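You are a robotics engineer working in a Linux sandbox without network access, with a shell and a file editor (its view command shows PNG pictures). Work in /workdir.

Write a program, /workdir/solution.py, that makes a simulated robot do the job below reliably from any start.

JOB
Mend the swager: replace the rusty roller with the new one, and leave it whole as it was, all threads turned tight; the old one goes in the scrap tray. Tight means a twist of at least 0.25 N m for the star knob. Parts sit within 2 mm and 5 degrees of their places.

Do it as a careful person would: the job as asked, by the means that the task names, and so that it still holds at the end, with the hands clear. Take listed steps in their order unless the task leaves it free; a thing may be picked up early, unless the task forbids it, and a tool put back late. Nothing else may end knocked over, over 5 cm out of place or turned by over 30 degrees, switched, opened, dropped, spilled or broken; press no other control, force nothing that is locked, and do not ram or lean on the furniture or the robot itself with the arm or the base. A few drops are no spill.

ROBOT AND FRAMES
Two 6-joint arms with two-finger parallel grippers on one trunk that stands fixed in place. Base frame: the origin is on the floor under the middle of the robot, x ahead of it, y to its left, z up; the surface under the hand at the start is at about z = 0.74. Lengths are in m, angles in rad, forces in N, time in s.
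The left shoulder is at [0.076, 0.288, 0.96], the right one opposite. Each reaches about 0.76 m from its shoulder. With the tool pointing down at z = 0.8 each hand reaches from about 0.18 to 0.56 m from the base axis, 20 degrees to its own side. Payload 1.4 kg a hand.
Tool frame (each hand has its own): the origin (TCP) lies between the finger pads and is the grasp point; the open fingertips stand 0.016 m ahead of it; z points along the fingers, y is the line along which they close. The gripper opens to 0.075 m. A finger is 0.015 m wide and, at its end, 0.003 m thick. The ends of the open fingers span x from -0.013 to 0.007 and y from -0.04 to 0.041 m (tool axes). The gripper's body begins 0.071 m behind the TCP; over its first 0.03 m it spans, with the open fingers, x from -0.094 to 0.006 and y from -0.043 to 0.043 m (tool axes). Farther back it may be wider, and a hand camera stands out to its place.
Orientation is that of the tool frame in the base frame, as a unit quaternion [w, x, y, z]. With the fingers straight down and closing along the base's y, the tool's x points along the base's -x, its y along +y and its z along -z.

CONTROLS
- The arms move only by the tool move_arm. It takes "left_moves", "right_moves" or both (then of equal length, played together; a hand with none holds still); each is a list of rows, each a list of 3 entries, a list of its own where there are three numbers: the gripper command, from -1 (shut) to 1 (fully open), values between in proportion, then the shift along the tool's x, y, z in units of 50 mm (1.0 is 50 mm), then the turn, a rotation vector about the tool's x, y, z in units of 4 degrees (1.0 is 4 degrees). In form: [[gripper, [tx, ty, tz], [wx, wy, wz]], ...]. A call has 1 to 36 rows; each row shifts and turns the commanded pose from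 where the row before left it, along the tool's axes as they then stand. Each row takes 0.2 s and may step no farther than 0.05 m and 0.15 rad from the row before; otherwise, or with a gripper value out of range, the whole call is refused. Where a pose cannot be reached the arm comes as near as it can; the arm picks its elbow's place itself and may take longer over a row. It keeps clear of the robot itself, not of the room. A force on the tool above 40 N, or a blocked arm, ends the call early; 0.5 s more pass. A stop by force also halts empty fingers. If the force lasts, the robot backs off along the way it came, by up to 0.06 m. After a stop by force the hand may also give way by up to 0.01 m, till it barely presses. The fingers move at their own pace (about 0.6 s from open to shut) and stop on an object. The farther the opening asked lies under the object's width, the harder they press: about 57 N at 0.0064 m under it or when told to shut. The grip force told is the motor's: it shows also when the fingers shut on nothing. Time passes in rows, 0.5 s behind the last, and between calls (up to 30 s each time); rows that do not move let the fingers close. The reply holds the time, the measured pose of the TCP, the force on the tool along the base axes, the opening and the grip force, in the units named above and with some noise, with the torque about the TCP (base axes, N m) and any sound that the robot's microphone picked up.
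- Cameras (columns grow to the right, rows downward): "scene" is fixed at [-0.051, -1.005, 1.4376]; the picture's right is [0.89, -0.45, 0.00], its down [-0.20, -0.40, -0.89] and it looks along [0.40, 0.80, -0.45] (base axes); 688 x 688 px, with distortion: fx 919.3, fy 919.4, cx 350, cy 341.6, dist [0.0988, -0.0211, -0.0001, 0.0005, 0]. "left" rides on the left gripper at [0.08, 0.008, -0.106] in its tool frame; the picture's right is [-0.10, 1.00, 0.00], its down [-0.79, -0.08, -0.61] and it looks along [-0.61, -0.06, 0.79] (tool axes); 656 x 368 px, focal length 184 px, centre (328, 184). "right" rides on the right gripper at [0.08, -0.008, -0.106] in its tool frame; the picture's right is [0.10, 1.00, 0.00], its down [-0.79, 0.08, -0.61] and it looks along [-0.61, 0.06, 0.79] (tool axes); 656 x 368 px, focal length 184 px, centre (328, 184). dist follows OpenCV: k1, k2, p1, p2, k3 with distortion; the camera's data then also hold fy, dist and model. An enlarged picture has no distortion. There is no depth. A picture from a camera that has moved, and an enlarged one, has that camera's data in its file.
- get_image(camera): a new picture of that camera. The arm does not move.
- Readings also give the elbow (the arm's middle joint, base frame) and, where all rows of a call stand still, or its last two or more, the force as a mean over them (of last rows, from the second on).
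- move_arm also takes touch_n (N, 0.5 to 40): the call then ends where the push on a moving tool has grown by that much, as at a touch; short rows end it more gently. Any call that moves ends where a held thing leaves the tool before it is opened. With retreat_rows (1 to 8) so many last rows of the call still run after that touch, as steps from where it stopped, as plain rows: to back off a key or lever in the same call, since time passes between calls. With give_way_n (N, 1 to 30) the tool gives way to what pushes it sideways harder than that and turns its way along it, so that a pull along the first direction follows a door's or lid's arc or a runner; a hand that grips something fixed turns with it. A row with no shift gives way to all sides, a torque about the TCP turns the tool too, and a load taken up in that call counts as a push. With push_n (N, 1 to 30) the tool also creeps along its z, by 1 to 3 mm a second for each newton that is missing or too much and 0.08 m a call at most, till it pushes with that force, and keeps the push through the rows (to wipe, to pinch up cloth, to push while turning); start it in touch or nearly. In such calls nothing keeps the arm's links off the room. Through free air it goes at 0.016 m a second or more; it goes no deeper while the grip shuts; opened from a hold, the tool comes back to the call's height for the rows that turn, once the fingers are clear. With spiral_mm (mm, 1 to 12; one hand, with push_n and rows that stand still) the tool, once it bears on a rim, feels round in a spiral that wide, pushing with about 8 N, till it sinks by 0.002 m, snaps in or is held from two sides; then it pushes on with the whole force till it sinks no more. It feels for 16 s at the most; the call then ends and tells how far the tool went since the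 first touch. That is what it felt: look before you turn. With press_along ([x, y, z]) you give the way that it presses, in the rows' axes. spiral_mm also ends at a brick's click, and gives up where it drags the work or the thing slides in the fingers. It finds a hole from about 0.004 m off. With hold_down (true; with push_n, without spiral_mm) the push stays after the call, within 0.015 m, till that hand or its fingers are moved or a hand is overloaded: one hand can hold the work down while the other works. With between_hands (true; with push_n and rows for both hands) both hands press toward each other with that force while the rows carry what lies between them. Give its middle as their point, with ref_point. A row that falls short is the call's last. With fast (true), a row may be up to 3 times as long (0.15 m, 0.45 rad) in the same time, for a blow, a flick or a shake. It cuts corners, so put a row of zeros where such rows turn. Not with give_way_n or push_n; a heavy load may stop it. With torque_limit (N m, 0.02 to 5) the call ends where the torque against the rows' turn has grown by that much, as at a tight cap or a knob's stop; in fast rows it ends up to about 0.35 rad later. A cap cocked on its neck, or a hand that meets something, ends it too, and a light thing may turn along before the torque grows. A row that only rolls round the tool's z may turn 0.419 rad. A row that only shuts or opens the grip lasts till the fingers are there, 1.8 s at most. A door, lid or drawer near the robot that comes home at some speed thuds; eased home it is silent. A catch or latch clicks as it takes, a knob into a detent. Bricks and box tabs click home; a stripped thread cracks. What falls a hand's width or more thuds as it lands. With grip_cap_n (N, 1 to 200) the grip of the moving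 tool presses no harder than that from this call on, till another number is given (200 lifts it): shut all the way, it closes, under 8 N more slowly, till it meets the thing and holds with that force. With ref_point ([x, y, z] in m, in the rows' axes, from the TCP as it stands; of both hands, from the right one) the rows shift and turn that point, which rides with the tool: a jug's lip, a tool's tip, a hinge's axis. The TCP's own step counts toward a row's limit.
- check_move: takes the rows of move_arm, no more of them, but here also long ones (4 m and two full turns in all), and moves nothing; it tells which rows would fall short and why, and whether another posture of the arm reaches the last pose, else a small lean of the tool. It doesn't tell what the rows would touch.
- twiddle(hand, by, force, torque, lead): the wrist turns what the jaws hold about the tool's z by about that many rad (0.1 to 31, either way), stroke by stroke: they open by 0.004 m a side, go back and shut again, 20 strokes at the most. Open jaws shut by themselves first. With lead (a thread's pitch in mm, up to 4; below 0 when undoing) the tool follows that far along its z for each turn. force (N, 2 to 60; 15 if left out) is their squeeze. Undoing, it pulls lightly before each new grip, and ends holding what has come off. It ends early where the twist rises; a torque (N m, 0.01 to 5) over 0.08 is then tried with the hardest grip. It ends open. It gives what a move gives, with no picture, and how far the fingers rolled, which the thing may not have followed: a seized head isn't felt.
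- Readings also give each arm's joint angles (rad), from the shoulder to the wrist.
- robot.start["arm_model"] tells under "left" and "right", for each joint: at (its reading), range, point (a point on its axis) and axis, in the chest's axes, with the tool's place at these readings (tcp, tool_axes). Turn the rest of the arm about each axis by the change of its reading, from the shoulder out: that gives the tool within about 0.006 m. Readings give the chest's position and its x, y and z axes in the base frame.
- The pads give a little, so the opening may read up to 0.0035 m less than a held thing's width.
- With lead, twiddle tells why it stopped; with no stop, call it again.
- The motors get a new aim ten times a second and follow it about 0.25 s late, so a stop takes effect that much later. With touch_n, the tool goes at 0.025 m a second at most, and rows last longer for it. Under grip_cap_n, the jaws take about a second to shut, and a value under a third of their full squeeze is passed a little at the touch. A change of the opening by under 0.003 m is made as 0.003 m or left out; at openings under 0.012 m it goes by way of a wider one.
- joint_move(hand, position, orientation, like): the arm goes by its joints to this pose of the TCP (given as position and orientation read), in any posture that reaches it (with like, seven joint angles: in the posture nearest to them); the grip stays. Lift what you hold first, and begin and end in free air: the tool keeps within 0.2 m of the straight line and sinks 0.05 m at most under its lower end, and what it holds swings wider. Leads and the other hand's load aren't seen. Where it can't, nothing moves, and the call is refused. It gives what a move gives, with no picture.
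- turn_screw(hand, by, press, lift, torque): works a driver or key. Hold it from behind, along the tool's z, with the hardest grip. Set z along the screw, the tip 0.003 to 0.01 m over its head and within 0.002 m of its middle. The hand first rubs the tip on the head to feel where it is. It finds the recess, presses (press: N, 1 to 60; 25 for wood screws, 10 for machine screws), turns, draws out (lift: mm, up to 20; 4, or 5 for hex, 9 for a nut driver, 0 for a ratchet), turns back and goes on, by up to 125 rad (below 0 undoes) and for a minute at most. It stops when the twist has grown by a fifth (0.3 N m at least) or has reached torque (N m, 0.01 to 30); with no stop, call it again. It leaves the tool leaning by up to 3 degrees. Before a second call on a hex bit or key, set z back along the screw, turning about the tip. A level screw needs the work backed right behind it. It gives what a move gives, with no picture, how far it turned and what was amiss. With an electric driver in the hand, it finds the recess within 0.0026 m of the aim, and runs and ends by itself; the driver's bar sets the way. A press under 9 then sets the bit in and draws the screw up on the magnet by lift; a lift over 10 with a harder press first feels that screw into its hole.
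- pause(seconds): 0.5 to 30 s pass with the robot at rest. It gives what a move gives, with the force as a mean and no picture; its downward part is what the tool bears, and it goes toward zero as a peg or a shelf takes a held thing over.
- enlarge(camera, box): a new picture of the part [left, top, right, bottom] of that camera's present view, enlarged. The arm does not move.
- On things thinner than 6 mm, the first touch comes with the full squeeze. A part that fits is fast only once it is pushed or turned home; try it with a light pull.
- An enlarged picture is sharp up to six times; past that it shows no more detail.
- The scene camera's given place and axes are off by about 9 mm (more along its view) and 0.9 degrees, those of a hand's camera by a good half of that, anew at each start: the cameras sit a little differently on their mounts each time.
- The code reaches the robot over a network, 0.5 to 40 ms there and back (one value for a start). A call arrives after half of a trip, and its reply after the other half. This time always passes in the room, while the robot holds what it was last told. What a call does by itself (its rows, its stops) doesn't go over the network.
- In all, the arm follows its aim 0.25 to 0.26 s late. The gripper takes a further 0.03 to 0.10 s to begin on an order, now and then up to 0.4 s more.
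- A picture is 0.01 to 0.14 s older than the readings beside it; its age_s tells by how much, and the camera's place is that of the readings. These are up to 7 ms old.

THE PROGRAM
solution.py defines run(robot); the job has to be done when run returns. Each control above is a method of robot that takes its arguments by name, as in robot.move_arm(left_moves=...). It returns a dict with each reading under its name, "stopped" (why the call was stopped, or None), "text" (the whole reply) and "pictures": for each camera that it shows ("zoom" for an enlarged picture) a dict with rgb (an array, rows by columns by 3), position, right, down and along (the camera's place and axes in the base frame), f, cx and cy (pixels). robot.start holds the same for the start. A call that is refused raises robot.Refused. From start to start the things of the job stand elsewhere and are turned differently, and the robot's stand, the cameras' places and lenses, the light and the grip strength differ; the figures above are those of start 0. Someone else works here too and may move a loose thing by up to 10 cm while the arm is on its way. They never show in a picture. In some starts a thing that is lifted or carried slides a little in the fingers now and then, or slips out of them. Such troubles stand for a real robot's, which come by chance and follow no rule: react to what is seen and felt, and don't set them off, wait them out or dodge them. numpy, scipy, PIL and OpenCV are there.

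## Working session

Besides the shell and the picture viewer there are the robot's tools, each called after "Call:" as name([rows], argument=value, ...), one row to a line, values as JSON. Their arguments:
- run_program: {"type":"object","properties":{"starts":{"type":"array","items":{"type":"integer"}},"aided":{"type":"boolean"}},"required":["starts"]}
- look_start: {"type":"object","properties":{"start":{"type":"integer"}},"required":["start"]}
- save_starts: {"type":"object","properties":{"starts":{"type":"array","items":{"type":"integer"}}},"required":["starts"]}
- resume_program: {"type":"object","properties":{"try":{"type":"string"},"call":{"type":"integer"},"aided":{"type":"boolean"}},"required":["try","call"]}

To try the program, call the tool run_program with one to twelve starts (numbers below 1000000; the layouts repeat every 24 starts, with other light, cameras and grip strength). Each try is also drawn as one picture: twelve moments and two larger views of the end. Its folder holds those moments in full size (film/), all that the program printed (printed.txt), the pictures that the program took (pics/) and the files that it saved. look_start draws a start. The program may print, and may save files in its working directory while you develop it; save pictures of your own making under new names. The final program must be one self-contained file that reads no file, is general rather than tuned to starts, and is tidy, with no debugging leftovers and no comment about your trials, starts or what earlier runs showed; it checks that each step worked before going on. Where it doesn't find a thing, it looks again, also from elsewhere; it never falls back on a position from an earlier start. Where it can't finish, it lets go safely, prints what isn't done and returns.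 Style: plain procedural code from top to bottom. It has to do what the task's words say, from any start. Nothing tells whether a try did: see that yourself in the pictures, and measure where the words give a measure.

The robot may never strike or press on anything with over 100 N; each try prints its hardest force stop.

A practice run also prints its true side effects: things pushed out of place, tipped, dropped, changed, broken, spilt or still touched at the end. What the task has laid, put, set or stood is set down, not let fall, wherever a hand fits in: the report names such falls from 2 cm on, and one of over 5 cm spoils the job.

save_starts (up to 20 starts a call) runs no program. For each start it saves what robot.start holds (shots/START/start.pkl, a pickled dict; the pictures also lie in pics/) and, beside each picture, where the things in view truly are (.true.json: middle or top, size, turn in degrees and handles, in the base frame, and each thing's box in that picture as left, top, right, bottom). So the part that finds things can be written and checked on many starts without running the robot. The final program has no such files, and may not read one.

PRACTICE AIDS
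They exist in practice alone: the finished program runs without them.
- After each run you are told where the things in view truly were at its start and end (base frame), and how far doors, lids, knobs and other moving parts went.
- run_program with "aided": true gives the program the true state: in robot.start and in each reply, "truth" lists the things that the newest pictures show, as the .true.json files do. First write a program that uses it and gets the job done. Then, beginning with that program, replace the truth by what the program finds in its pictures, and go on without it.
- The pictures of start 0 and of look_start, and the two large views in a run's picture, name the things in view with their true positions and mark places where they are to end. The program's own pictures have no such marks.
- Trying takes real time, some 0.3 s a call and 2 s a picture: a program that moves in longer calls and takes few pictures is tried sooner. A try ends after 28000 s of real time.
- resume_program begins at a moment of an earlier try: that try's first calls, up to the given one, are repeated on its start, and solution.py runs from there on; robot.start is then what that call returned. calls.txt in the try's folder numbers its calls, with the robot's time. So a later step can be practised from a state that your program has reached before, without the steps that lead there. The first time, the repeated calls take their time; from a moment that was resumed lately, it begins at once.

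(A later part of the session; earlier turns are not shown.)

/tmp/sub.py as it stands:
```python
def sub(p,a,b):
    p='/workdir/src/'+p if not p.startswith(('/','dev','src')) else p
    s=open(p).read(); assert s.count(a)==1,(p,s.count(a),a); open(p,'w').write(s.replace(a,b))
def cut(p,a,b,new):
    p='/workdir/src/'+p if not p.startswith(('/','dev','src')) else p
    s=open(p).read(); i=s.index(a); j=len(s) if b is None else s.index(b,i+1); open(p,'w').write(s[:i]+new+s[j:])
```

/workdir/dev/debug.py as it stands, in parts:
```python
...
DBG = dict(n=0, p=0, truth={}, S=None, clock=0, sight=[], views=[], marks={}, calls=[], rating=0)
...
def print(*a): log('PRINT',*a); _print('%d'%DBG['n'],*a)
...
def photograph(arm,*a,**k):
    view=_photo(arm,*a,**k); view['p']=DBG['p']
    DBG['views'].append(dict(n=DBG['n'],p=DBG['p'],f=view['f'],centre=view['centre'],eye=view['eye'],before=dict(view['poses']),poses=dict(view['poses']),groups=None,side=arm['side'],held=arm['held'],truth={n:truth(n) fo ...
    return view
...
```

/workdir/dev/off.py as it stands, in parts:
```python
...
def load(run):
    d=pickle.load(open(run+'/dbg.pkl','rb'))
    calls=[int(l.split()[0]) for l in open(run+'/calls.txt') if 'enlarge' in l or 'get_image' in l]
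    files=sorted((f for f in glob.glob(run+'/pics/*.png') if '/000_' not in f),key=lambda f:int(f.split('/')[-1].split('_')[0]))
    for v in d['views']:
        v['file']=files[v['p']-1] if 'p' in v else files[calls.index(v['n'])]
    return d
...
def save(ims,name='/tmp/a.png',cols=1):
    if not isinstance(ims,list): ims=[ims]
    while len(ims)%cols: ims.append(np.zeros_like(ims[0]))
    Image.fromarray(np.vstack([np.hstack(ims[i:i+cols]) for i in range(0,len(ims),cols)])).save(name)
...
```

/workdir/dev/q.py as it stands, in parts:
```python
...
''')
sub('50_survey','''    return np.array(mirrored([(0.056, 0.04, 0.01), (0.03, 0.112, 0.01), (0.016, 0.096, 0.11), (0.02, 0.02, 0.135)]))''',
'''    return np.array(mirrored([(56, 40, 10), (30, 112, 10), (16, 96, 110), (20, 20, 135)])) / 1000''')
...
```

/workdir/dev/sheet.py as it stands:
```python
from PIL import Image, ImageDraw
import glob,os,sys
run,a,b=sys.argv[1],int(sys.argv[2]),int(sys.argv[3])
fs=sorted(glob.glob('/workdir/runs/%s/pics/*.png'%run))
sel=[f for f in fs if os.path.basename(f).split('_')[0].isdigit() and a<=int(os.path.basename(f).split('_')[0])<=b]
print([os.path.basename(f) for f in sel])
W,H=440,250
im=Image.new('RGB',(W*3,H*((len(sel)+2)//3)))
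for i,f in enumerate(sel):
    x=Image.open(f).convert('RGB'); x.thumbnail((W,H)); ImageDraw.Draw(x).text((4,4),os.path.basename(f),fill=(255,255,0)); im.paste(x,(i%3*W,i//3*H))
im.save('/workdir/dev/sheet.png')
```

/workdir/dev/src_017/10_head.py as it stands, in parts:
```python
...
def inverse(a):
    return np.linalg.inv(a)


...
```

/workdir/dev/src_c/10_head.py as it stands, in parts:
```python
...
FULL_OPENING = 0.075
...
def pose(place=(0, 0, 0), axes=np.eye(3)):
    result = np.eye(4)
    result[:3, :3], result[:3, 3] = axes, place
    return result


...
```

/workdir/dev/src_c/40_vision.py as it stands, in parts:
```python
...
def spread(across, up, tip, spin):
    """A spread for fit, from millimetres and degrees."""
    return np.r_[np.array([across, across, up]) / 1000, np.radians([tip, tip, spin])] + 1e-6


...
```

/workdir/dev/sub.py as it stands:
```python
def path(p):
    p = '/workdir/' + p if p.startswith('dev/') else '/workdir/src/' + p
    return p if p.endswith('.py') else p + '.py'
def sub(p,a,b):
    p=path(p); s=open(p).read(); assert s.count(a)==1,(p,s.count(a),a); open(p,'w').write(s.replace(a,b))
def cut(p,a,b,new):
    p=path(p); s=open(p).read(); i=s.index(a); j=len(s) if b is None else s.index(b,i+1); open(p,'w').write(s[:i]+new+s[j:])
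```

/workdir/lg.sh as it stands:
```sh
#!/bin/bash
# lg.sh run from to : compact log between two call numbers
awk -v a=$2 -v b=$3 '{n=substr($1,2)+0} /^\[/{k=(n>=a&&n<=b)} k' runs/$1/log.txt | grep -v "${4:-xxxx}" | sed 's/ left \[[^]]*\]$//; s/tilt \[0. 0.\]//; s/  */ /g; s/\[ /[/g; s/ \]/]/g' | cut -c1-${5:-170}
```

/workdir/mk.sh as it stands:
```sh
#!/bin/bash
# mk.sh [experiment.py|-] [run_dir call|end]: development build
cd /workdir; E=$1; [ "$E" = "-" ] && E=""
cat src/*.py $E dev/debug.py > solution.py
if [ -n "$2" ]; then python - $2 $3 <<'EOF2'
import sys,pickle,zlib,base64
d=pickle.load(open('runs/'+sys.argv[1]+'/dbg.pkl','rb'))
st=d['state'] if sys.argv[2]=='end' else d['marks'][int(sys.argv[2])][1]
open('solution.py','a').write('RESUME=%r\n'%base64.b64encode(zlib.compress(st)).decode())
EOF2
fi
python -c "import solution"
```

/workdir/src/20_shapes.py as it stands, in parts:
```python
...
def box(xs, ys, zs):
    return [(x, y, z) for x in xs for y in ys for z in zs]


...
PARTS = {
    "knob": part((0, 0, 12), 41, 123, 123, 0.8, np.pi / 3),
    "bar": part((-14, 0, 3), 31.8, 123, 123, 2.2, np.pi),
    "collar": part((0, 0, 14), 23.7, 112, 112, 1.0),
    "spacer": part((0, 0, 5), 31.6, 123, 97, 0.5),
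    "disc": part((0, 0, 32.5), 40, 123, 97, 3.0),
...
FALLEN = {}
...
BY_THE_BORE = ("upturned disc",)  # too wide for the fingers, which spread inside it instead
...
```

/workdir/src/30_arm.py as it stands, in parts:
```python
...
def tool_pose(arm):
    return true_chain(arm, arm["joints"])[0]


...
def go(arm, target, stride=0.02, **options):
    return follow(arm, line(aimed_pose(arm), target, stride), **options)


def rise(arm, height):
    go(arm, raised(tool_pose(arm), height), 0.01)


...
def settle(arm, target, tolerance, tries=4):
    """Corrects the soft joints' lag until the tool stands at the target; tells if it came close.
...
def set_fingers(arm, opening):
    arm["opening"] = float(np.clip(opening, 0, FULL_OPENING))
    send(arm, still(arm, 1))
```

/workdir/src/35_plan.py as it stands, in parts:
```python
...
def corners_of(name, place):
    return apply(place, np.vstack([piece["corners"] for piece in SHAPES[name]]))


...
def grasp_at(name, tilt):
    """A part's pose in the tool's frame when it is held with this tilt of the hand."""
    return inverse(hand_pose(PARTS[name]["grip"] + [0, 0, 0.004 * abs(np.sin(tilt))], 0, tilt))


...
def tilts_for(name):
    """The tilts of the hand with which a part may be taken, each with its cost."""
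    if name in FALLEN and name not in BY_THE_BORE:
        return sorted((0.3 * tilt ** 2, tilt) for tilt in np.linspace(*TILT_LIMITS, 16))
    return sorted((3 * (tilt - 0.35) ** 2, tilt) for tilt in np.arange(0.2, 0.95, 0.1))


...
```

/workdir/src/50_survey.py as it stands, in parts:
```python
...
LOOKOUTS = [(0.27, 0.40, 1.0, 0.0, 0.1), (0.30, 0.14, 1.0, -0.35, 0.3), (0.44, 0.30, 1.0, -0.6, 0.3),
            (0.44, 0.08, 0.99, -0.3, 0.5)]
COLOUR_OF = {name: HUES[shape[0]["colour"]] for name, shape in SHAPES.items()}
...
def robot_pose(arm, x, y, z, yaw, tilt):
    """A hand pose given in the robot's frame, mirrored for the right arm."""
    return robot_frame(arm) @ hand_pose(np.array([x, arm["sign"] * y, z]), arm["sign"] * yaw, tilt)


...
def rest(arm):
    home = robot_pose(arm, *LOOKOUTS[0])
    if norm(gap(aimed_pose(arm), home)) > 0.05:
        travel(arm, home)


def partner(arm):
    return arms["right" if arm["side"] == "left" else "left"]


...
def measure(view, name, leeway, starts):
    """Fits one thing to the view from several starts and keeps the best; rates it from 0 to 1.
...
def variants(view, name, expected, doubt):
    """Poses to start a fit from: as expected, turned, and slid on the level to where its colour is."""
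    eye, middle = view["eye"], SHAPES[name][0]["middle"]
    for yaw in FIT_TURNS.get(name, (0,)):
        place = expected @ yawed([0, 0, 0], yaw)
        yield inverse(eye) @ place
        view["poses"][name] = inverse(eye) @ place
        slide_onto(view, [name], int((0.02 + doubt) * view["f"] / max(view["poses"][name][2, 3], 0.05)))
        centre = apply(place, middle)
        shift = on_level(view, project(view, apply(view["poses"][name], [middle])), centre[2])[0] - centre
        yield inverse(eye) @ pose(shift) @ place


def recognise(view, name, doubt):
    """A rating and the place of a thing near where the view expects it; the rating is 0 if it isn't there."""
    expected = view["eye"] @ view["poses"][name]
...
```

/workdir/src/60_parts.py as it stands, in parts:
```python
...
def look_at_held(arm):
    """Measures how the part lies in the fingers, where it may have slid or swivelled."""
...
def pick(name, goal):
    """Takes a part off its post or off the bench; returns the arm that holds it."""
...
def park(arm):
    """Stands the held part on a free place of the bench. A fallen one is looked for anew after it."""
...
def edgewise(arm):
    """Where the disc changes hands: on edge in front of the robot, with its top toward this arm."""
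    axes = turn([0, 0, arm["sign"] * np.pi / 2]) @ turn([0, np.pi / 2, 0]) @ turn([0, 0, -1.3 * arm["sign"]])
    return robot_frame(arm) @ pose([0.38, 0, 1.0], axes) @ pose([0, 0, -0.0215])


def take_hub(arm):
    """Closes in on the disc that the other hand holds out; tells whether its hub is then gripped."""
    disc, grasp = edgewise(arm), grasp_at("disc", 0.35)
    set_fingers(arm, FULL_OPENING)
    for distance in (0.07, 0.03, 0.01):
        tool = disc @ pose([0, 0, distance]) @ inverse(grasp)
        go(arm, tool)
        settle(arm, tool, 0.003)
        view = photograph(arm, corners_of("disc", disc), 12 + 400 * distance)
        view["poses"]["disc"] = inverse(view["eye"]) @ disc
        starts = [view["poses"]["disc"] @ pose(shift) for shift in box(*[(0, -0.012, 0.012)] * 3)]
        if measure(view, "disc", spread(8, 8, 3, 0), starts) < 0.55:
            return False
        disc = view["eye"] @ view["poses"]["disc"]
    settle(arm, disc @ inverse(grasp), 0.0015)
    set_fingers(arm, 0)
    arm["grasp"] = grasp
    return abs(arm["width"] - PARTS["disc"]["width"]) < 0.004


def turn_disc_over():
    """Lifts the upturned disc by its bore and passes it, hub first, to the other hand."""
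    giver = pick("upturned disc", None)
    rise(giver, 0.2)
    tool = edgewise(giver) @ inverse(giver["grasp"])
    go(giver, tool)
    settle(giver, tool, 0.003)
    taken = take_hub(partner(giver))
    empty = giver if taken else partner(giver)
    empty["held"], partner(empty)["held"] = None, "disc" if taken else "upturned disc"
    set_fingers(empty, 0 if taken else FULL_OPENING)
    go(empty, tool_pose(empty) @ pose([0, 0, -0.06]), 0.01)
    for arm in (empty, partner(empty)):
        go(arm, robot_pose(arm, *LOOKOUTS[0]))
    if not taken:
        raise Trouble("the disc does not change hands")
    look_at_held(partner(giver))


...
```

```bash
cd /workdir && python dev/sheet.py 053_start304 285 285 >/dev/null; python - <<'E'
from PIL import Image, ImageDraw
import os
sel=['/workdir/runs/053_start304/pics/%s_zoom.png'%k for k in (292,326,328,330,338,341)]
W,H=520,295
im=Image.new('RGB',(W*3,H*2))
for i,f in enumerate(sel):
    x=Image.open(f).convert('RGB'); x.thumbnail((W,H)); ImageDraw.Draw(x).text((4,4),os.path.basename(f),fill=(255,255,0)); im.paste(x,(i%3*W,i//3*H))
im.save('/workdir/dev/sheet.png')
E
```

```text
(no output)
```

View /workdir/dev/sheet.png

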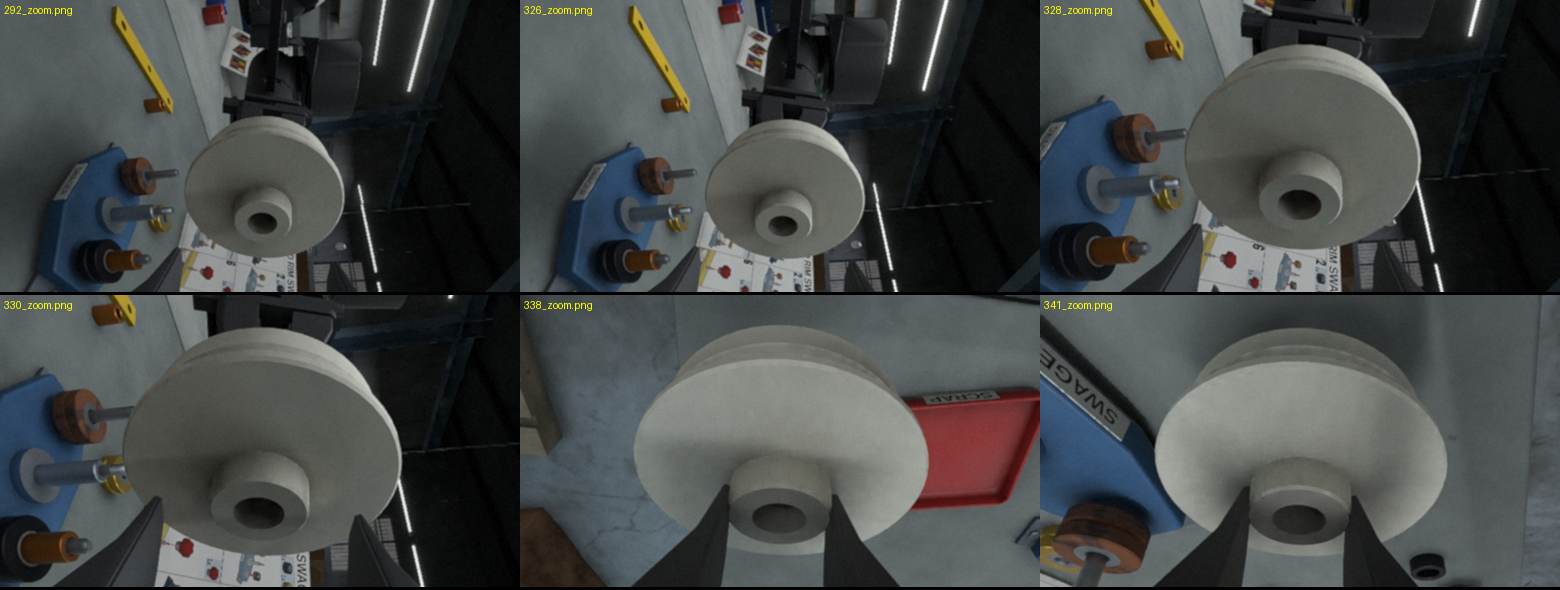

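View /workdir/runs/053_start304/film.png

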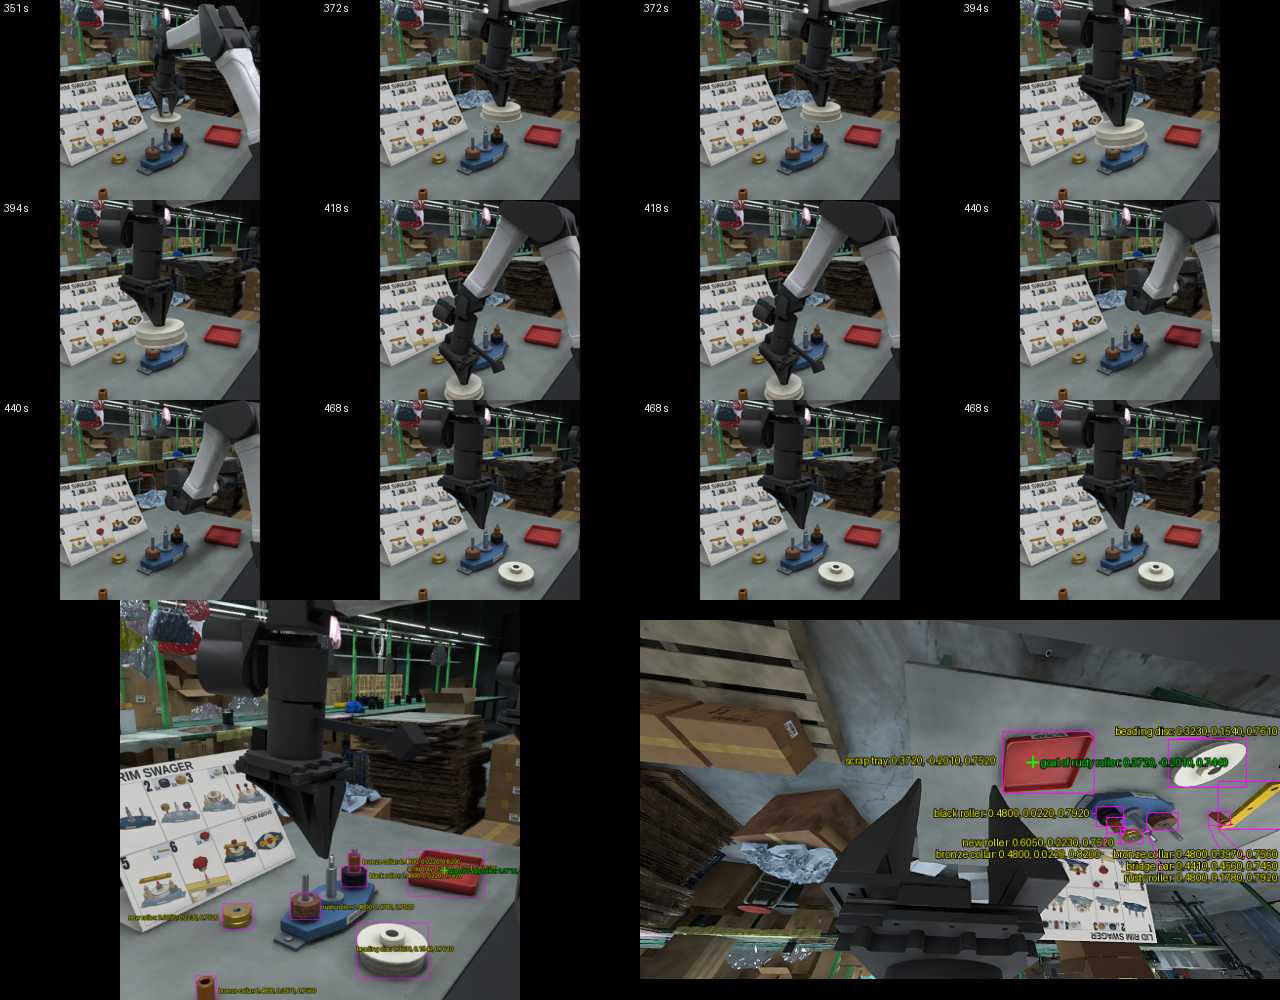

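```bash
cd /workdir/dev && python - <<'E'
from sub import *
sub('60_parts','''        if measure(view, "disc", spread(8, 8, 3, 0), starts) < 0.55:
            return False
        disc = view["eye"] @ view["poses"]["disc"]
    settle(''','''        seen = measure(view, "disc", spread(8, 8, 3, 0), starts) > 0.5
        if seen:
            disc = view["eye"] @ view["poses"]["disc"]
    if not seen:
        return False
    settle(''')
sub('60_parts','for distance in (0.07, 0.03, 0.01):','for distance in (0.07, 0.035, 0.018):')
E
cat > x_upturn.py <<'E'

_take_off = take_off
def take_off(name):
    if name != 'disc' or 'flipped' in DBG:
        return _take_off(name)
    DBG['flipped'] = True
    giver = pick('disc', None); taker = partner(giver)
    rise(giver, 0.09)
    tool = edgewise(giver) @ inverse(giver['grasp']); go(giver, tool); settle(giver, tool, 0.003)
    U = 'upturned disc'
    disc, grasp = edgewise(taker), grasp_at(U, 0.3)
    set_fingers(taker, 0)
    for distance in (0.07, 0.04, 0.022, 0.015):
        tool = disc @ pose([0, 0, distance]) @ inverse(grasp)
        go(taker, tool); settle(taker, tool, 0.002)
        view = photograph(taker, corners_of(U, disc), 12 + 400 * distance)
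        view['poses'][U] = inverse(view['eye']) @ disc
        starts = [view['poses'][U] @ pose(shift) for shift in box(*[(0, -0.012, 0.012)] * 3)]
        if measure(view, U, spread(8, 8, 3, 0), starts) > 0.5:
            disc = view['eye'] @ view['poses'][U]
    settle(taker, disc @ inverse(grasp), 0.001)
    set_fingers(taker, 0.03)
    ok = 0.003 < taker['width'] < 0.011
    print('SETUP flip', ok, taker['side'], taker['width'])
    empty = giver if ok else taker
    if ok:
        giver['held'], taker['held'], taker['grasp'] = None, U, grasp
    set_fingers(empty, FULL_OPENING if ok else 0)
    go(empty, tool_pose(empty) @ pose([0, 0, -0.06]), 0.01)
    for arm in (empty, partner(empty)):
        go(arm, robot_pose(arm, *LOOKOUTS[0]))
    look_at_held(partner(empty))
    park(partner(empty))
E
cd .. && ./mk.sh dev/x_upturn.py
```

```text
(no output)
```

Call:
run_program(starts=[25,26,30,35,39,42], aided=true)

```text
start 25: the program ran to its end; ended at 984 s after 645 calls; force stops 0; side effects: none; picture: runs/054_start25/film.png
truly, at the start (base frame, m): new roller middle [0.413, 0.264, 0.752], turned -156.0 degrees; black roller middle [0.43, -0.028, 0.792], turned -90.0 degrees; beading disc middle [0.43, 0.05, 0.801], turned -90.0 degrees; ring spacer middle [0.43, 0.05, 0.83], turned -90.0 degrees; bronze collar middle [0.43, 0.128, 0.82], turned -90.0 degrees; bronze collar middle [0.43, -0.028, 0.82], turned -90.0 degrees; bridge bar middle [0.43, 0.05, 0.843], turned -90.0 degrees; star knob middle [0.43, 0.05, 0.862], turned -90.0 degrees; rusty roller middle [0.43, 0.128, 0.792], turned -90.0 degrees; scrap tray top [0.327, -0.234, 0.744], turned -62.0 degrees; scrap tray middle [0.327, -0.234, 0.752], turned -62.0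 degrees; leaflet middle [0.689, -0.078, 0.873], turned -82.0 degrees
truly, at the end (base frame, m): new roller middle [0.43, 0.128, 0.792], turned 172.0 degrees; black roller middle [0.43, -0.028, 0.792], turned -90.0 degrees; beading disc middle [0.43, 0.05, 0.801], turned -175.0 degrees; ring spacer middle [0.43, 0.05, 0.83], turned -91.0 degrees; bronze collar middle [0.43, 0.128, 0.82], turned -98.0 degrees; bronze collar middle [0.43, -0.028, 0.82], turned -90.0 degrees; bridge bar middle [0.43, 0.05, 0.843], turned -90.0 degrees; star knob middle [0.43, 0.05, 0.862], turned -97.0 degrees; rusty roller middle [0.328, -0.239, 0.756], turned -122.0 degrees; scrap tray top [0.327, -0.234, 0.744], turned -62.0 degrees; scrap tray middle [0.327, -0.234, 0.752], turned -62.0 degrees
211 SETUP flip True right 0.0062
239 The upturned disc is not where it was.
497 The knob slipped out of the fingers.
645 The swager is mended.

start 26: the program ran to its end; ended at 973 s after 646 calls; force stops 0; side effects: none; picture: runs/054_start26/film.png
truly, at the start (base frame, m): new roller middle [0.596, 0.275, 0.752], turned 59.0 degrees; black roller middle [0.48, 0.022, 0.792], turned -90.0 degrees; beading disc middle [0.48, 0.1, 0.801], turned -90.0 degrees; ring spacer middle [0.48, 0.1, 0.83], turned -90.0 degrees; bronze collar middle [0.48, 0.178, 0.82], turned -90.0 degrees; bronze collar middle [0.48, 0.022, 0.82], turned -90.0 degrees; bridge bar middle [0.48, 0.1, 0.843], turned -90.0 degrees; star knob middle [0.48, 0.1, 0.862], turned -90.0 degrees; rusty roller middle [0.48, 0.178, 0.792], turned -90.0 degrees; scrap tray top [0.489, -0.194, 0.744], turned -127.0 degrees; scrap tray middle [0.489, -0.194, 0.752], turned -127.0 degrees
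truly, at the end (base frame, m): new roller middle [0.48, 0.178, 0.792], turned 44.0 degrees; black roller middle [0.48, 0.022, 0.792], turned -90.0 degrees; beading disc middle [0.48, 0.1, 0.801], turned -72.0 degrees; ring spacer middle [0.48, 0.1, 0.83], turned -91.0 degrees; bronze collar middle [0.48, 0.178, 0.82], turned -90.0 degrees; bronze collar middle [0.48, 0.022, 0.82], turned -90.0 degrees; bridge bar middle [0.48, 0.099, 0.843], turned -90.0 degrees; star knob middle [0.48, 0.1, 0.862], turned 143.0 degrees; rusty roller middle [0.49, -0.198, 0.756], turned -127.0 degrees; scrap tray top [0.489, -0.194, 0.744], turned -127.0 degrees; scrap tray middle [0.489, -0.194, 0.752], turned -127.0 degrees
217 SETUP flip True right 0.0082
244 A step failed: a pose is out of reach.
308 The disc is not where it was.
646 The swager is mended.

start 30: the program ran to its end; ended at 1104 s after 715 calls; force stops 0; side effects: none; picture: runs/054_start30/film.png
truly, at the start (base frame, m): new roller middle [0.318, 0.051, 0.752], turned -21.0 degrees; black roller middle [0.48, -0.078, 0.792], turned -90.0 degrees; beading disc middle [0.48, 0.0, 0.801], turned -90.0 degrees; ring spacer middle [0.48, 0.0, 0.83], turned -90.0 degrees; bronze collar middle [0.48, 0.078, 0.82], turned -90.0 degrees; bronze collar middle [0.48, -0.078, 0.82], turned -90.0 degrees; bridge bar middle [0.48, 0.0, 0.843], turned -90.0 degrees; star knob middle [0.48, 0.0, 0.862], turned -90.0 degrees; rusty roller middle [0.48, 0.078, 0.792], turned -90.0 degrees; scrap tray top [0.475, -0.271, 0.744], turned -112.0 degrees; scrap tray middle [0.475, -0.271, 0.752], turned -112.0 degrees
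truly, at the end (base frame, m): new roller middle [0.48, 0.078, 0.792], turned 10.0 degrees; black roller middle [0.48, -0.078, 0.792], turned -90.0 degrees; beading disc middle [0.401, 0.237, 0.761], turned 163.0 degrees; ring spacer middle [0.51, 0.377, 0.747], turned -51.0 degrees; bronze collar middle [0.308, 0.379, 0.756], turned 3.0 degrees; bronze collar middle [0.48, -0.078, 0.82], turned -90.0 degrees; bridge bar middle [0.448, 0.436, 0.745], turned 21.0 degrees; star knob middle [0.31, 0.454, 0.754], turned 65.0 degrees; rusty roller middle [0.481, -0.269, 0.756], turned -97.0 degrees; scrap tray top [0.475, -0.271, 0.744], turned -112.0 degrees; scrap tray middle [0.475, -0.271, 0.752], turned -112.0 degrees
213 SETUP flip True right 0.0073
240 A step failed: a pose is out of reach.
344 The disc is not where it was.
371 A step failed: the disc does not change hands.
409 A step failed: the disc does not change hands.
444 A step failed: the disc does not change hands.
481 A step failed: the disc does not change hands.
518 A step failed: the disc does not change hands.
556 A step failed: the disc does not change hands.
591 A step failed: the disc does not change hands.
631 A step failed: the disc does not change hands.
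667 A step failed: the disc does not change hands.
704 A step failed: the disc does not change hands.
715 Not done: the disc is not on the swager; the spacer is not on the swager; the collar is not on the swager; the bar is not on the swager; the knob is not on the swager; the knob is not tightened.

start 35: the program ran to its end; ended at 669 s after 464 calls; force stops 0; side effects: none; picture: runs/054_start35/film.png
truly, at the start (base frame, m): new roller middle [0.552, -0.046, 0.752], turned 59.0 degrees; black roller middle [0.43, -0.078, 0.792], turned -90.0 degrees; beading disc middle [0.43, 0.0, 0.801], turned -90.0 degrees; ring spacer middle [0.43, 0.0, 0.83], turned -90.0 degrees; bronze collar middle [0.43, 0.078, 0.82], turned -90.0 degrees; bronze collar middle [0.43, -0.078, 0.82], turned -90.0 degrees; bridge bar middle [0.43, 0.0, 0.843], turned -90.0 degrees; star knob middle [0.43, 0.0, 0.862], turned -90.0 degrees; rusty roller middle [0.43, 0.078, 0.792], turned -90.0 degrees; scrap tray top [0.468, -0.307, 0.744], turned -108.0 degrees; scrap tray middle [0.468, -0.307, 0.752], turned -108.0 degrees
truly, at the end (base frame, m): 
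213 SETUP flip True right 0.0062
241 The upturned disc is not between the fingers.
263 The upturned disc is not between the fingers.
285 The upturned disc is not between the fingers.
305 The upturned disc is not between the fingers.
323 The upturned disc is not between the fingers.
340 The upturned disc is not between the fingers.
360 The upturned disc is not between the fingers.
380 The upturned disc is not between the fingers.
398 The upturned disc is not between the fingers.
418 The upturned disc is not between the fingers.
440 The upturned disc is not between the fingers.
460 The upturned disc is not between the fingers.
464 Not done: the new roller is not on the swager; the disc is not on the swager; the spacer is not on the swager; the collar is not on the swager; the bar is not on the swager; the knob is not on the swager; the rusty roller is not in the tray; the knob is not tightened.

start 39: the program ran to its end; ended at 903 s after 592 calls; force stops 0; side effects: none; picture: runs/054_start39/film.png
truly, at the start (base frame, m): new roller middle [0.508, 0.257, 0.752], turned -100.0 degrees; black roller middle [0.48, -0.028, 0.792], turned -90.0 degrees; beading disc middle [0.48, 0.05, 0.801], turned -90.0 degrees; ring spacer middle [0.48, 0.05, 0.83], turned -90.0 degrees; bronze collar middle [0.48, 0.128, 0.82], turned -90.0 degrees; bronze collar middle [0.48, -0.028, 0.82], turned -90.0 degrees; bridge bar middle [0.48, 0.05, 0.843], turned -90.0 degrees; star knob middle [0.48, 0.05, 0.862], turned -90.0 degrees; rusty roller middle [0.48, 0.128, 0.792], turned -90.0 degrees; scrap tray top [0.352, -0.142, 0.744], turned -60.0 degrees; scrap tray middle [0.352, -0.142, 0.752], turned -60.0 degrees; leaflet middle [0.748, -0.077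, 0.873], turned -77.0 degrees
truly, at the end (base frame, m): new roller middle [0.48, 0.128, 0.792], turned -116.0 degrees; black roller middle [0.48, -0.028, 0.792], turned -90.0 degrees; beading disc middle [0.48, 0.05, 0.801], turned -110.0 degrees; ring spacer middle [0.48, 0.05, 0.83], turned -90.0 degrees; bronze collar middle [0.48, 0.128, 0.82], turned -90.0 degrees; bronze collar middle [0.48, -0.028, 0.82], turned -90.0 degrees; bridge bar middle [0.48, 0.05, 0.843], turned -90.0 degrees; star knob middle [0.48, 0.05, 0.862], turned 141.0 degrees; rusty roller middle [0.354, -0.146, 0.756], turned -135.0 degrees; scrap tray top [0.352, -0.142, 0.744], turned -60.0 degrees; scrap tray middle [0.352, -0.142, 0.752], turned -60.0 degrees
211 SETUP flip True right 0.0087
592 The swager is mended.

start 42: the program ran to its end; ended at 965 s after 625 calls; force stops 0; side effects: none; picture: runs/054_start42/film.png
truly, at the start (base frame, m): new roller middle [0.448, 0.172, 0.752], turned 76.0 degrees; black roller middle [0.43, -0.178, 0.792], turned -90.0 degrees; beading disc middle [0.43, -0.1, 0.801], turned -90.0 degrees; ring spacer middle [0.43, -0.1, 0.83], turned -90.0 degrees; bronze collar middle [0.43, -0.022, 0.82], turned -90.0 degrees; bronze collar middle [0.43, -0.178, 0.82], turned -90.0 degrees; bridge bar middle [0.43, -0.1, 0.843], turned -90.0 degrees; star knob middle [0.43, -0.1, 0.862], turned -90.0 degrees; rusty roller middle [0.43, -0.022, 0.792], turned -90.0 degrees; scrap tray top [0.342, -0.317, 0.744], turned -54.0 degrees; scrap tray middle [0.342, -0.317, 0.752], turned -54.0 degrees; leaflet middle [0.642, -0.022, 0.873], turned -96.0 degrees
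truly, at the end (base frame, m): new roller middle [0.43, -0.022, 0.792], turned 53.0 degrees; black roller middle [0.43, -0.178, 0.792], turned -90.0 degrees; beading disc middle [0.43, -0.1, 0.801], turned 174.0 degrees; ring spacer middle [0.43, -0.1, 0.83], turned 0.0 degrees; bronze collar middle [0.43, -0.022, 0.82], turned -90.0 degrees; bronze collar middle [0.43, -0.178, 0.82], turned -90.0 degrees; bridge bar middle [0.43, -0.1, 0.843], turned -90.0 degrees; star knob middle [0.43, -0.1, 0.862], turned -99.0 degrees; rusty roller middle [0.344, -0.32, 0.756], turned -159.0 degrees; scrap tray top [0.342, -0.317, 0.744], turned -54.0 degrees; scrap tray middle [0.342, -0.317, 0.752], turned -54.0 degrees; purple tea tin middle [0.29, 0.75, 0.773], turned -90.0 degrees; orange tea tin middle [0.375, 0.75, 0.773], turned -90.0 degrees
211 SETUP flip True right 0.0083
239 A step failed: a pose is out of reach.
625 The swager is mended.
```

```bash
cd /workdir; echo 35; ./lg.sh 054_start35 228 266 "sight" 175 | grep -v "measure upt"| head -22; echo 30; ./lg.sh 054_start30 226 241 sight 175 | grep -v "measure upt" | head -14;  ./lg.sh 054_start30 336 372 "sight" 175 | grep -v "measure upt"| head -30; for r in 25 26 30 35 39 42; do echo == $r; grep -E "gripped upturned|take_hub" runs/054_start$r/log.txt | cut -c1-120 | head -4; done
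```

```text
35
[228 383s] let go, lag [-0.3 0.1 -1.2]
[228 383s] == search disc
[230 383s] measure disc 0.69 disc [-119.7 -240.4 24.2] tilt [8.6 -0.6] yaw 66 true [-116, -236, 22, 104, 179] err [-3.7 -4.4 2.2]
[230 383s] look_at 0.69 0.69 disc [-118.2 -237.5 24.4] yaw 66 true [-116, -236, 22, 104, 179] err [-2.2 -1.5 2.4]
[231 383s] look_at 0.98 0.99 upturned disc [-118.7 -238.7 19.9] tilt [-0. 0.] yaw 156 true [-116, -236, 22, 104, 179] err [-2.7 -2.7 -2.1]
[231 383s] == turn_disc_over 
[232 386s] went right sag [-1.5 -0. 0.3]
[233 392s] went left sag [5.9 5. -0.8]
[235 392s] look_at 0.91 0.91 upturned disc [-116. -236.8 22.4] tilt [-0. 0.] yaw 156 true [-116, -236, 22, 104, 179] err [-0. -0.8 0.4]
[239 396s] approached left tip [-116.4 -237.5 37.6] yaw -69.4 tilt 34.5 w 0.0 F [0.6 0.8 -0.4] T [0. 0.04 0.01]
[241 407s] PRINT The upturned disc is not between the fingers.
[244 412s] == search disc
[246 412s] measure disc 0.38 disc [-109.7 -234.3 39.] tilt [3.7 -1.4] yaw 95 true [-116, -235, 21, 103, 180] err [6.3 0.7 18.]
[246 412s] look_at 0.00 0.38 disc [-97.6 -254.8 21.5] yaw 95 true [-116, -235, 21, 103, 180] err [18.4 -19.8 0.5]
[247 412s] look_at 0.00 0.43 upturned disc [-97.6 -254.8 21.5] tilt [-0. 0.] yaw -175 true [-116, -235, 21, 103, 180] err [18.4 -19.8 0.5]
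[249 412s] measure disc 0.58 disc [-125.1 -250.5 20.1] tilt [5.7 0.5] yaw 41 true [-116, -235, 21, 103, 180] err [-9.1 -15.5 -0.9]
[249 412s] look_at 0.54 0.58 disc [-123.6 -249. 20.2] yaw 41 true [-116, -235, 21, 103, 180] err [-7.6 -14. -0.8]
[250 412s] look_at 0.71 0.76 upturned disc [-123.8 -248.8 16.7] tilt [-0. 0.] yaw 132 true [-116, -235, 21, 103, 180] err [-7.8 -13.8 -4.3]
[250 412s] == turn_disc_over 
[251 414s] went left sag [1. 2.1 -1.5]
[253 414s] look_at 0.90 0.91 upturned disc [-115.9 -235.9 22.8] tilt [-0. 0.] yaw 132 true [-116, -235, 21, 103, 180] err [0.1 -0.9 1.8]
[254 415s] went left sag [-1.2 -4.7 13.3]
30
[227 391s] let go, lag [-1.2 0.6 -4.4]
[227 391s] == search disc
[229 391s] measure disc 0.61 disc [-142.4 -201. 27.2] tilt [8.1 -0.3] yaw 40 true [-145, -204, 22, 94, 179] err [2.6 3. 5.2]
[229 391s] look_at 0.61 0.61 disc [-140. -199.2 27.4] yaw 40 true [-145, -204, 22, 94, 179] err [5. 4.8 5.4]
[230 391s] look_at 0.97 0.97 upturned disc [-140.5 -199.6 22.1] tilt [-0. 0.] yaw 129 true [-145, -204, 22, 94, 179] err [4.5 4.4 0.1]
[230 391s] == turn_disc_over 
[231 394s] went right sag [0.8 1. 0.4]
[232 400s] went left sag [3.5 2.3 -0.8]
[234 400s] look_at 0.95 0.96 upturned disc [-144.9 -207.5 25.] tilt [-0. 0.] yaw 129 true [-145, -204, 22, 94, 179] err [0.1 -3.5 3.]
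[237 403s] approached left tip [-145. -208.6 39.2] yaw -65.6 tilt 28.9 w 0.0 F [1.4 -0.6 0.8] T [0.01 -0.02 0.03]
[238 408s] gripped upturned disc tip [-144.7 -208.8 39.6] yaw -65.6 tilt 28.9 w 6.2 F [-1.1 0.4 0.9] T [0.08 0. -0.01]
[240 410s] held 0.94 moved [0. 0.2 -0.9] upturned disc [-145.3 -207.9 45.6] tilt [-0.2 0.6] yaw 24 true [-146, -205, 41, 95, 180] err [0.7 -2.9 4.6]
[240 410s] lifted, sag [0.5 -0.8 -5.1] F [-0.4 0.2 -3.9]
[240 410s] PRINT A step failed: a pose is out of reach.
[340 519s] UNSETTLED tip [-58.2 236. 44.] yaw -11.7 tilt 24.9 w 56.4 F [-3.6 0.4 14.9] T [0.05 0.08 0.01]
[342 523s] went left sag [0.9 0.5 -0.4]
[344 523s] measure disc 0.43 disc [-68.1 237.8 28.9] tilt [6.9 0.2] yaw -12 true [-61, 235, 21, 148, 180] err [-7.1 2.8 7.9]
[344 523s] look_at 0.00 0.43 disc [-66.9 236.7 26.7] yaw -12 true [-61, 235, 21, 148, 180] err [-5.9 1.7 5.7]
[344 523s] PRINT The disc is not where it was.
[346 526s] == search disc
[348 526s] measure disc 0.64 disc [-64.9 238. 24.4] tilt [6.9 -5.5] yaw 27 true [-61, 235, 21, 148, 180] err [-3.9 3. 3.4]
[348 526s] look_at 0.64 0.64 disc [-61.7 237.3 24.6] yaw 27 true [-61, 235, 21, 148, 180] err [-0.7 2.3 3.6]
[349 526s] look_at 0.89 0.90 upturned disc [-63.7 237.8 21.3] tilt [-0. 0.] yaw 117 true [-61, 235, 21, 148, 180] err [-2.7 2.8 0.3]
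[349 526s] == turn_disc_over 
[350 527s] went left sag [-0.6 -0.8 4.1]
[352 527s] look_at 0.93 0.93 upturned disc [-63.6 237.2 21.2] tilt [-0. 0.] yaw 117 true [-61, 235, 21, 148, 180] err [-2.6 2.2 0.2]
[355 531s] approached left tip [-63.1 237.6 35.1] yaw -3.4 tilt 17.1 w 0.0 F [-0.4 -0.2 -0.2] T [0.02 0.04 0.]
[356 536s] gripped upturned disc tip [-62.9 237.7 35.3] yaw -3.4 tilt 17.5 w 7.0 F [-0.9 0.7 -1.4] T [0.01 -0.03 0.04]
[358 538s] held 0.98 moved [-0.1 0.3 0.3] upturned disc [-64.2 237.7 44.6] tilt [0.5 -0.4] yaw 87 true [-62, 236, 44, 148, 180] err [-2.2 1.7 0.6]
[358 538s] lifted, sag [-0.5 -0.1 -2.9] F [-0.1 0. -2.3]
[363 552s] measure disc 0.15 disc [-136.2 3.1 263.4] tilt [-15.4 55.1] yaw -2 true [-87, 2, 259, -179, 90] err [-49.2 1.1 4.4]
[365 554s] measure disc 0.28 disc [-123.9 -15.3 254.9] tilt [-14.5 53.4] yaw 6 true [-87, 2, 259, -179, 90] err [-36.9 -17.3 -4.1]
[367 556s] measure disc 0.29 disc [-110.1 9.6 251.7] tilt [-15. 55.] yaw 7 true [-87, 2, 259, -179, 90] err [-23.1 7.6 -7.3]
[367 556s] take_hub False tip [-126.5 -17.2 259.4] yaw -87.3 tilt -69.6 w 74.9 F [-0.8 0.4 -0.1] T [-0.01 -0.04 0.01]
[371 569s] PRINT A step failed: the disc does not change hands.
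[372 570s] == park 
== 25
[254 411s] gripped upturned disc tip [-155.   -50.8   37.2] yaw -81.3 tilt 17.0 w 6.9 F [0.2 1.4 0.9] T [-0.05  0.03 -0.
[267 433s] take_hub True tip [-49.1 -72.7 259.1] yaw -91.7 tilt -71.2 w 39.3 F [-0.7  0.2 -0.3] T [ 0.   -0.05 -0.05]
== 26
[242 398s] gripped upturned disc tip [-140.5 -201.5   38.1] yaw -54.9 tilt 17.0 w 4.8 F [-0.4  0.7  0.5] T [-0.05  0.02 
[321 486s] gripped upturned disc tip [-82.  213.   33.4] yaw 4.6 tilt 17.7 w 5.3 F [0.8 0.3 1.8] T [-0.04 -0.06  0.01]
[336 510s] take_hub True tip [-101.7 -125.8  253.5] yaw -94.5 tilt -71.7 w 39.3 F [-0.3 -1.6 -0.1] T [ 0.08  0.   -0.02]
== 30
[238 408s] gripped upturned disc tip [-144.7 -208.8   39.6] yaw -65.6 tilt 28.9 w 6.2 F [-1.1  0.4  0.9] T [ 0.08  0.   
[356 536s] gripped upturned disc tip [-62.9 237.7  35.3] yaw -3.4 tilt 17.5 w 7.0 F [-0.9  0.7 -1.4] T [ 0.01 -0.03  0.0
[367 556s] take_hub False tip [-126.5  -17.2  259.4] yaw -87.3 tilt -69.6 w 74.9 F [-0.8  0.4 -0.1] T [-0.01 -0.04  0.01
[392 593s] gripped upturned disc tip [-80.4 240.8  35.1] yaw -13.0 tilt 17.0 w 6.8 F [-0.4 -0.3 -0.2] T [ 0.03 -0.08  0.
== 35
== 39
[235 388s] gripped upturned disc tip [ -12.9 -341.    37.3] yaw 4.2 tilt 17.8 w 8.0 F [0.8 0.2 2.6] T [-0.01  0.05 -0.03
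[249 408s] take_hub True tip [-113.7  -37.1  254.2] yaw 95.3 tilt -76.8 w 39.1 F [0.2 0.8 0.5] T [ 0.03  0.06 -0.09]
== 42
[237 402s] gripped upturned disc tip [-159.4  -66.2   36.5] yaw -80.0 tilt 22.7 w 5.4 F [-1.3  1.1  0.1] T [ 0.04 -0.01 
[259 427s] gripped upturned disc tip [-120.6  237.6   36.5] yaw -43.8 tilt 17.5 w 8.0 F [-0.7  0.1  3.6] T [ 0.06  0.1  
[273 449s] take_hub True tip [-52.7 103.  261.5] yaw -90.2 tilt -78.4 w 38.9 F [-0.7 -0.5  1. ] T [0.08 0.   0.04]
```

```bash
cd /workdir && ./lg.sh 054_start30 250 262 sight 150 | head -14; ./lg.sh 054_start26 252 262 sight 150 | head -14; python - <<'E'
from PIL import Image, ImageDraw
import os,pickle,glob
sel=[]
for r in (30,25,39):
    d=pickle.load(open('/workdir/runs/054_start%d/dbg.pkl'%r,'rb'))
    fs=sorted(f for f in glob.glob('/workdir/runs/054_start%d/pics/*.png'%r) if not os.path.basename(f).startswith('000'))
    ps=[]
    for v in d['views']:
        if v['groups'] and v['groups'][0][0]==['disc'] and abs((v['eye']@v['before']['disc'])[2,2])<0.3 and v['p'] not in ps: ps.append(v['p'])
    print(r,ps[:3],len(fs),d['views'][-1]['p'])
    sel+=[fs[p-1+len(fs)-d['views'][-1]['p']] for p in ps[:3]]
W,H=520,295
im=Image.new('RGB',(W*3,H*3))
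for i,f in enumerate(sel):
    x=Image.open(f).convert('RGB'); x.thumbnail((W,H)); ImageDraw.Draw(x).text((4,4),f[18:],fill=(255,255,0)); im.paste(x,(i%3*W,i//3*H))
im.save('/workdir/dev/sheet.png')
E
```

```text
[250 424s] let go, lag [-2.5 0.5 -3.6]
[250 424s] == search disc
[252 424s] measure disc 0.53 disc [-63.5 236.4 27.1] tilt [-0.6 -0.3] yaw 168 true [-75, 236, 22, 149, 178] err [11.5 0.4 5.1]
[252 424s] look_at 0.53 0.53 disc [-63.2 236.5 27.1] yaw 168 true [-75, 236, 22, 149, 178] err [11.8 0.5 5.1]
[253 424s] measure upturned disc 0.31 upturned disc [-66.4 237.2 24.8] tilt [1.7 9.1] yaw -102 true [-75, 236, 22, 149, 178] err [8.6 1.2 2.8]
[253 424s] look_at 0.00 0.31 upturned disc [-54.9 235.9 21.5] tilt [-0. 0.] yaw -102 true [-75, 236, 22, 149, 178] err [20.1 -0.1 -0.5]
[253 424s] == deliver rusty roller
[254 428s] went left sag [1.1 -1.1 1.7]
[255 433s] went right sag [-0.4 -0.4 4.3]
[259 437s] approached right tip [0.5 78.6 49.7] yaw 15.1 tilt 34.5 w 68.4 F [2.5 1.4 -0.7] T [-0.05 0.03 0.02]
[260 438s] gripped rusty roller tip [0.1 78.5 48.7] yaw 14.9 tilt 34.5 w 51.2 F [-0.6 -1.3 0.1] T [-0.03 0.05 -0.02]
[262 441s] held 0.90 moved [-0.8 0.7 -0.3] rusty roller [-2.3 77.5 134.8] tilt [-0.2 0.1] yaw 15 true [0, 78, 52, -90, 0] err [-2.3 -0.5 82.8]
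[262 441s] lifted, sag [-1.7 -0.8 -6.8] F [0.3 -0.2 -4.]
[254 414s] let go, lag [-5.3 -1.1 -5.8]
[254 414s] == search disc
[256 414s] measure disc 0.63 disc [-74.2 216.6 23.7] tilt [0.1 -3.3] yaw 89 true [-82, 212, 21, 153, 180] err [7.8 4.6 2.7]
[256 414s] look_at 0.62 0.63 disc [-73. 216.6 23.7] yaw 89 true [-82, 212, 21, 153, 180] err [9. 4.6 2.7]
[257 414s] measure upturned disc 0.14 upturned disc [-61.6 212.5 14.6] tilt [6.7 -2.2] yaw 179 true [-82, 212, 21, 153, 180] err [20.4 0.5 -6.4]
[257 414s] look_at 0.00 0.14 upturned disc [-62.1 216.8 21.5] tilt [-0. 0.] yaw 179 true [-82, 212, 21, 153, 180] err [19.9 4.8 0.5]
[257 414s] == deliver rusty roller
[258 417s] went left sag [3.8 -1. 6.8]
[262 421s] approached left tip [-0.6 77.9 49.4] yaw -15.0 tilt 45.9 w 68.0 F [-0.2 -0.7 0.6] T [0.01 0.02 0.01]
30 [79, 80, 81] 172 172
25 [58, 59, 60] 139 139
39 [46, 47, 48] 118 118
```

View /workdir/dev/sheet.png

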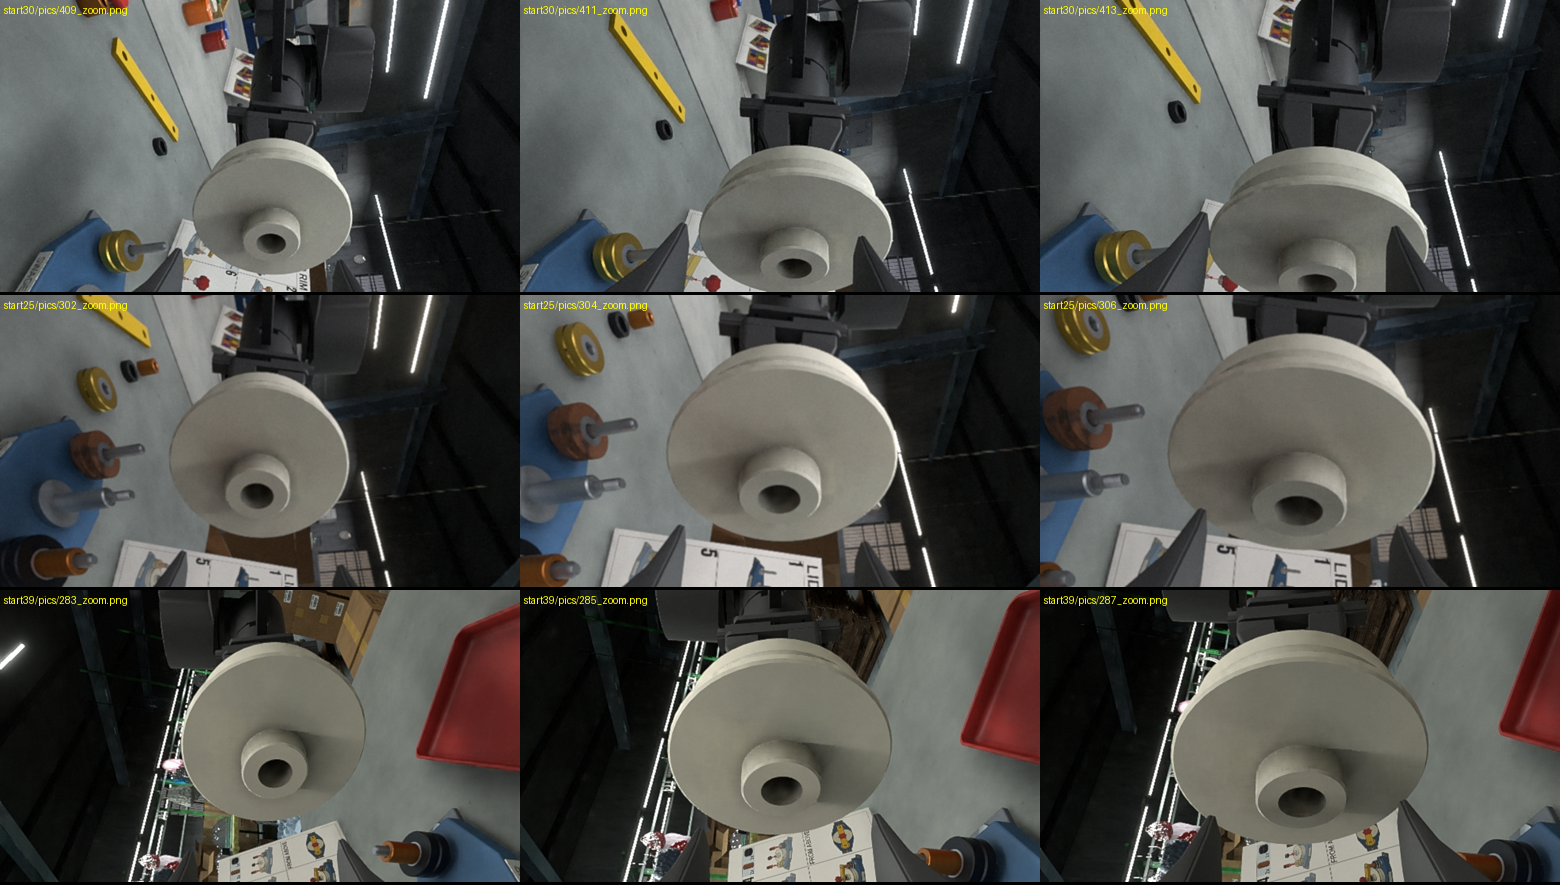

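```bash
cd /workdir/dev && python - <<'E'
from sub import *
cut('60_parts','def take_hub(','def turn_disc_over','''def take_hub(arm):
    """Closes in on the disc that the other hand holds out; tells whether its hub is then gripped."""
    disc, grasp = edgewise(arm), grasp_at("disc", 0.35)
    shifts = sorted(box(*[np.linspace(-0.045, 0.045, 7)] * 2, [0]), key=norm)
    set_fingers(arm, FULL_OPENING)
    for distance in (0.075, 0.035, 0.018):
        tool = disc @ pose([0, 0, distance]) @ inverse(grasp)
        go(arm, tool)
        settle(arm, tool, 0.003)
        view = photograph(arm, corners_of("disc", disc), 12 + 500 * distance)
        view["poses"]["disc"] = inverse(view["eye"]) @ disc
        if measure(view, "disc", spread(8, 12, 3, 0), [view["poses"]["disc"] @ pose(s) for s in shifts]) < 0.45:
            return False
        disc = view["eye"] @ view["poses"]["disc"]
    settle(arm, disc @ inverse(grasp), 0.0015)
    set_fingers(arm, 0)
    arm["grasp"] = grasp
    return abs(arm["width"] - PARTS["disc"]["width"]) < 0.004


''')
sub('60_parts','''    rise(giver, 0.2)
''','''    rest(giver)
''')
sub('35_plan','''    if name in FALLEN and name not in BY_THE_BORE:
        return sorted((0.3''','''    if name in BY_THE_BORE:
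        return [(0, 0.3), (0.1, 0.2), (0.2, 0.4)]
    if name in FALLEN:
        return sorted((0.3''')
sub('50_survey','''    """Poses to start a fit from: as expected, turned, and slid on the level to where its colour is."""
''','''    """Poses to start a fit from: as expected, turned, and slid on the level to where its colour is.

    White is too like the bench for that, so a white thing is tried a little to each side.
    """
''')
sub('50_survey','''        yield inverse(eye) @ pose(shift) @ place
''','''        yield inverse(eye) @ pose(shift) @ place
    if COLOUR_OF[name] == "white":
        for shift in ((1, 0, 0), (-1, 0, 0), (0, 1, 0), (0, -1, 0)):
            yield inverse(eye) @ pose(0.7 * doubt * np.array(shift)) @ expected
''')
E
cd .. && ./mk.sh dev/x_upturn.py
```

```text
(no output)
```

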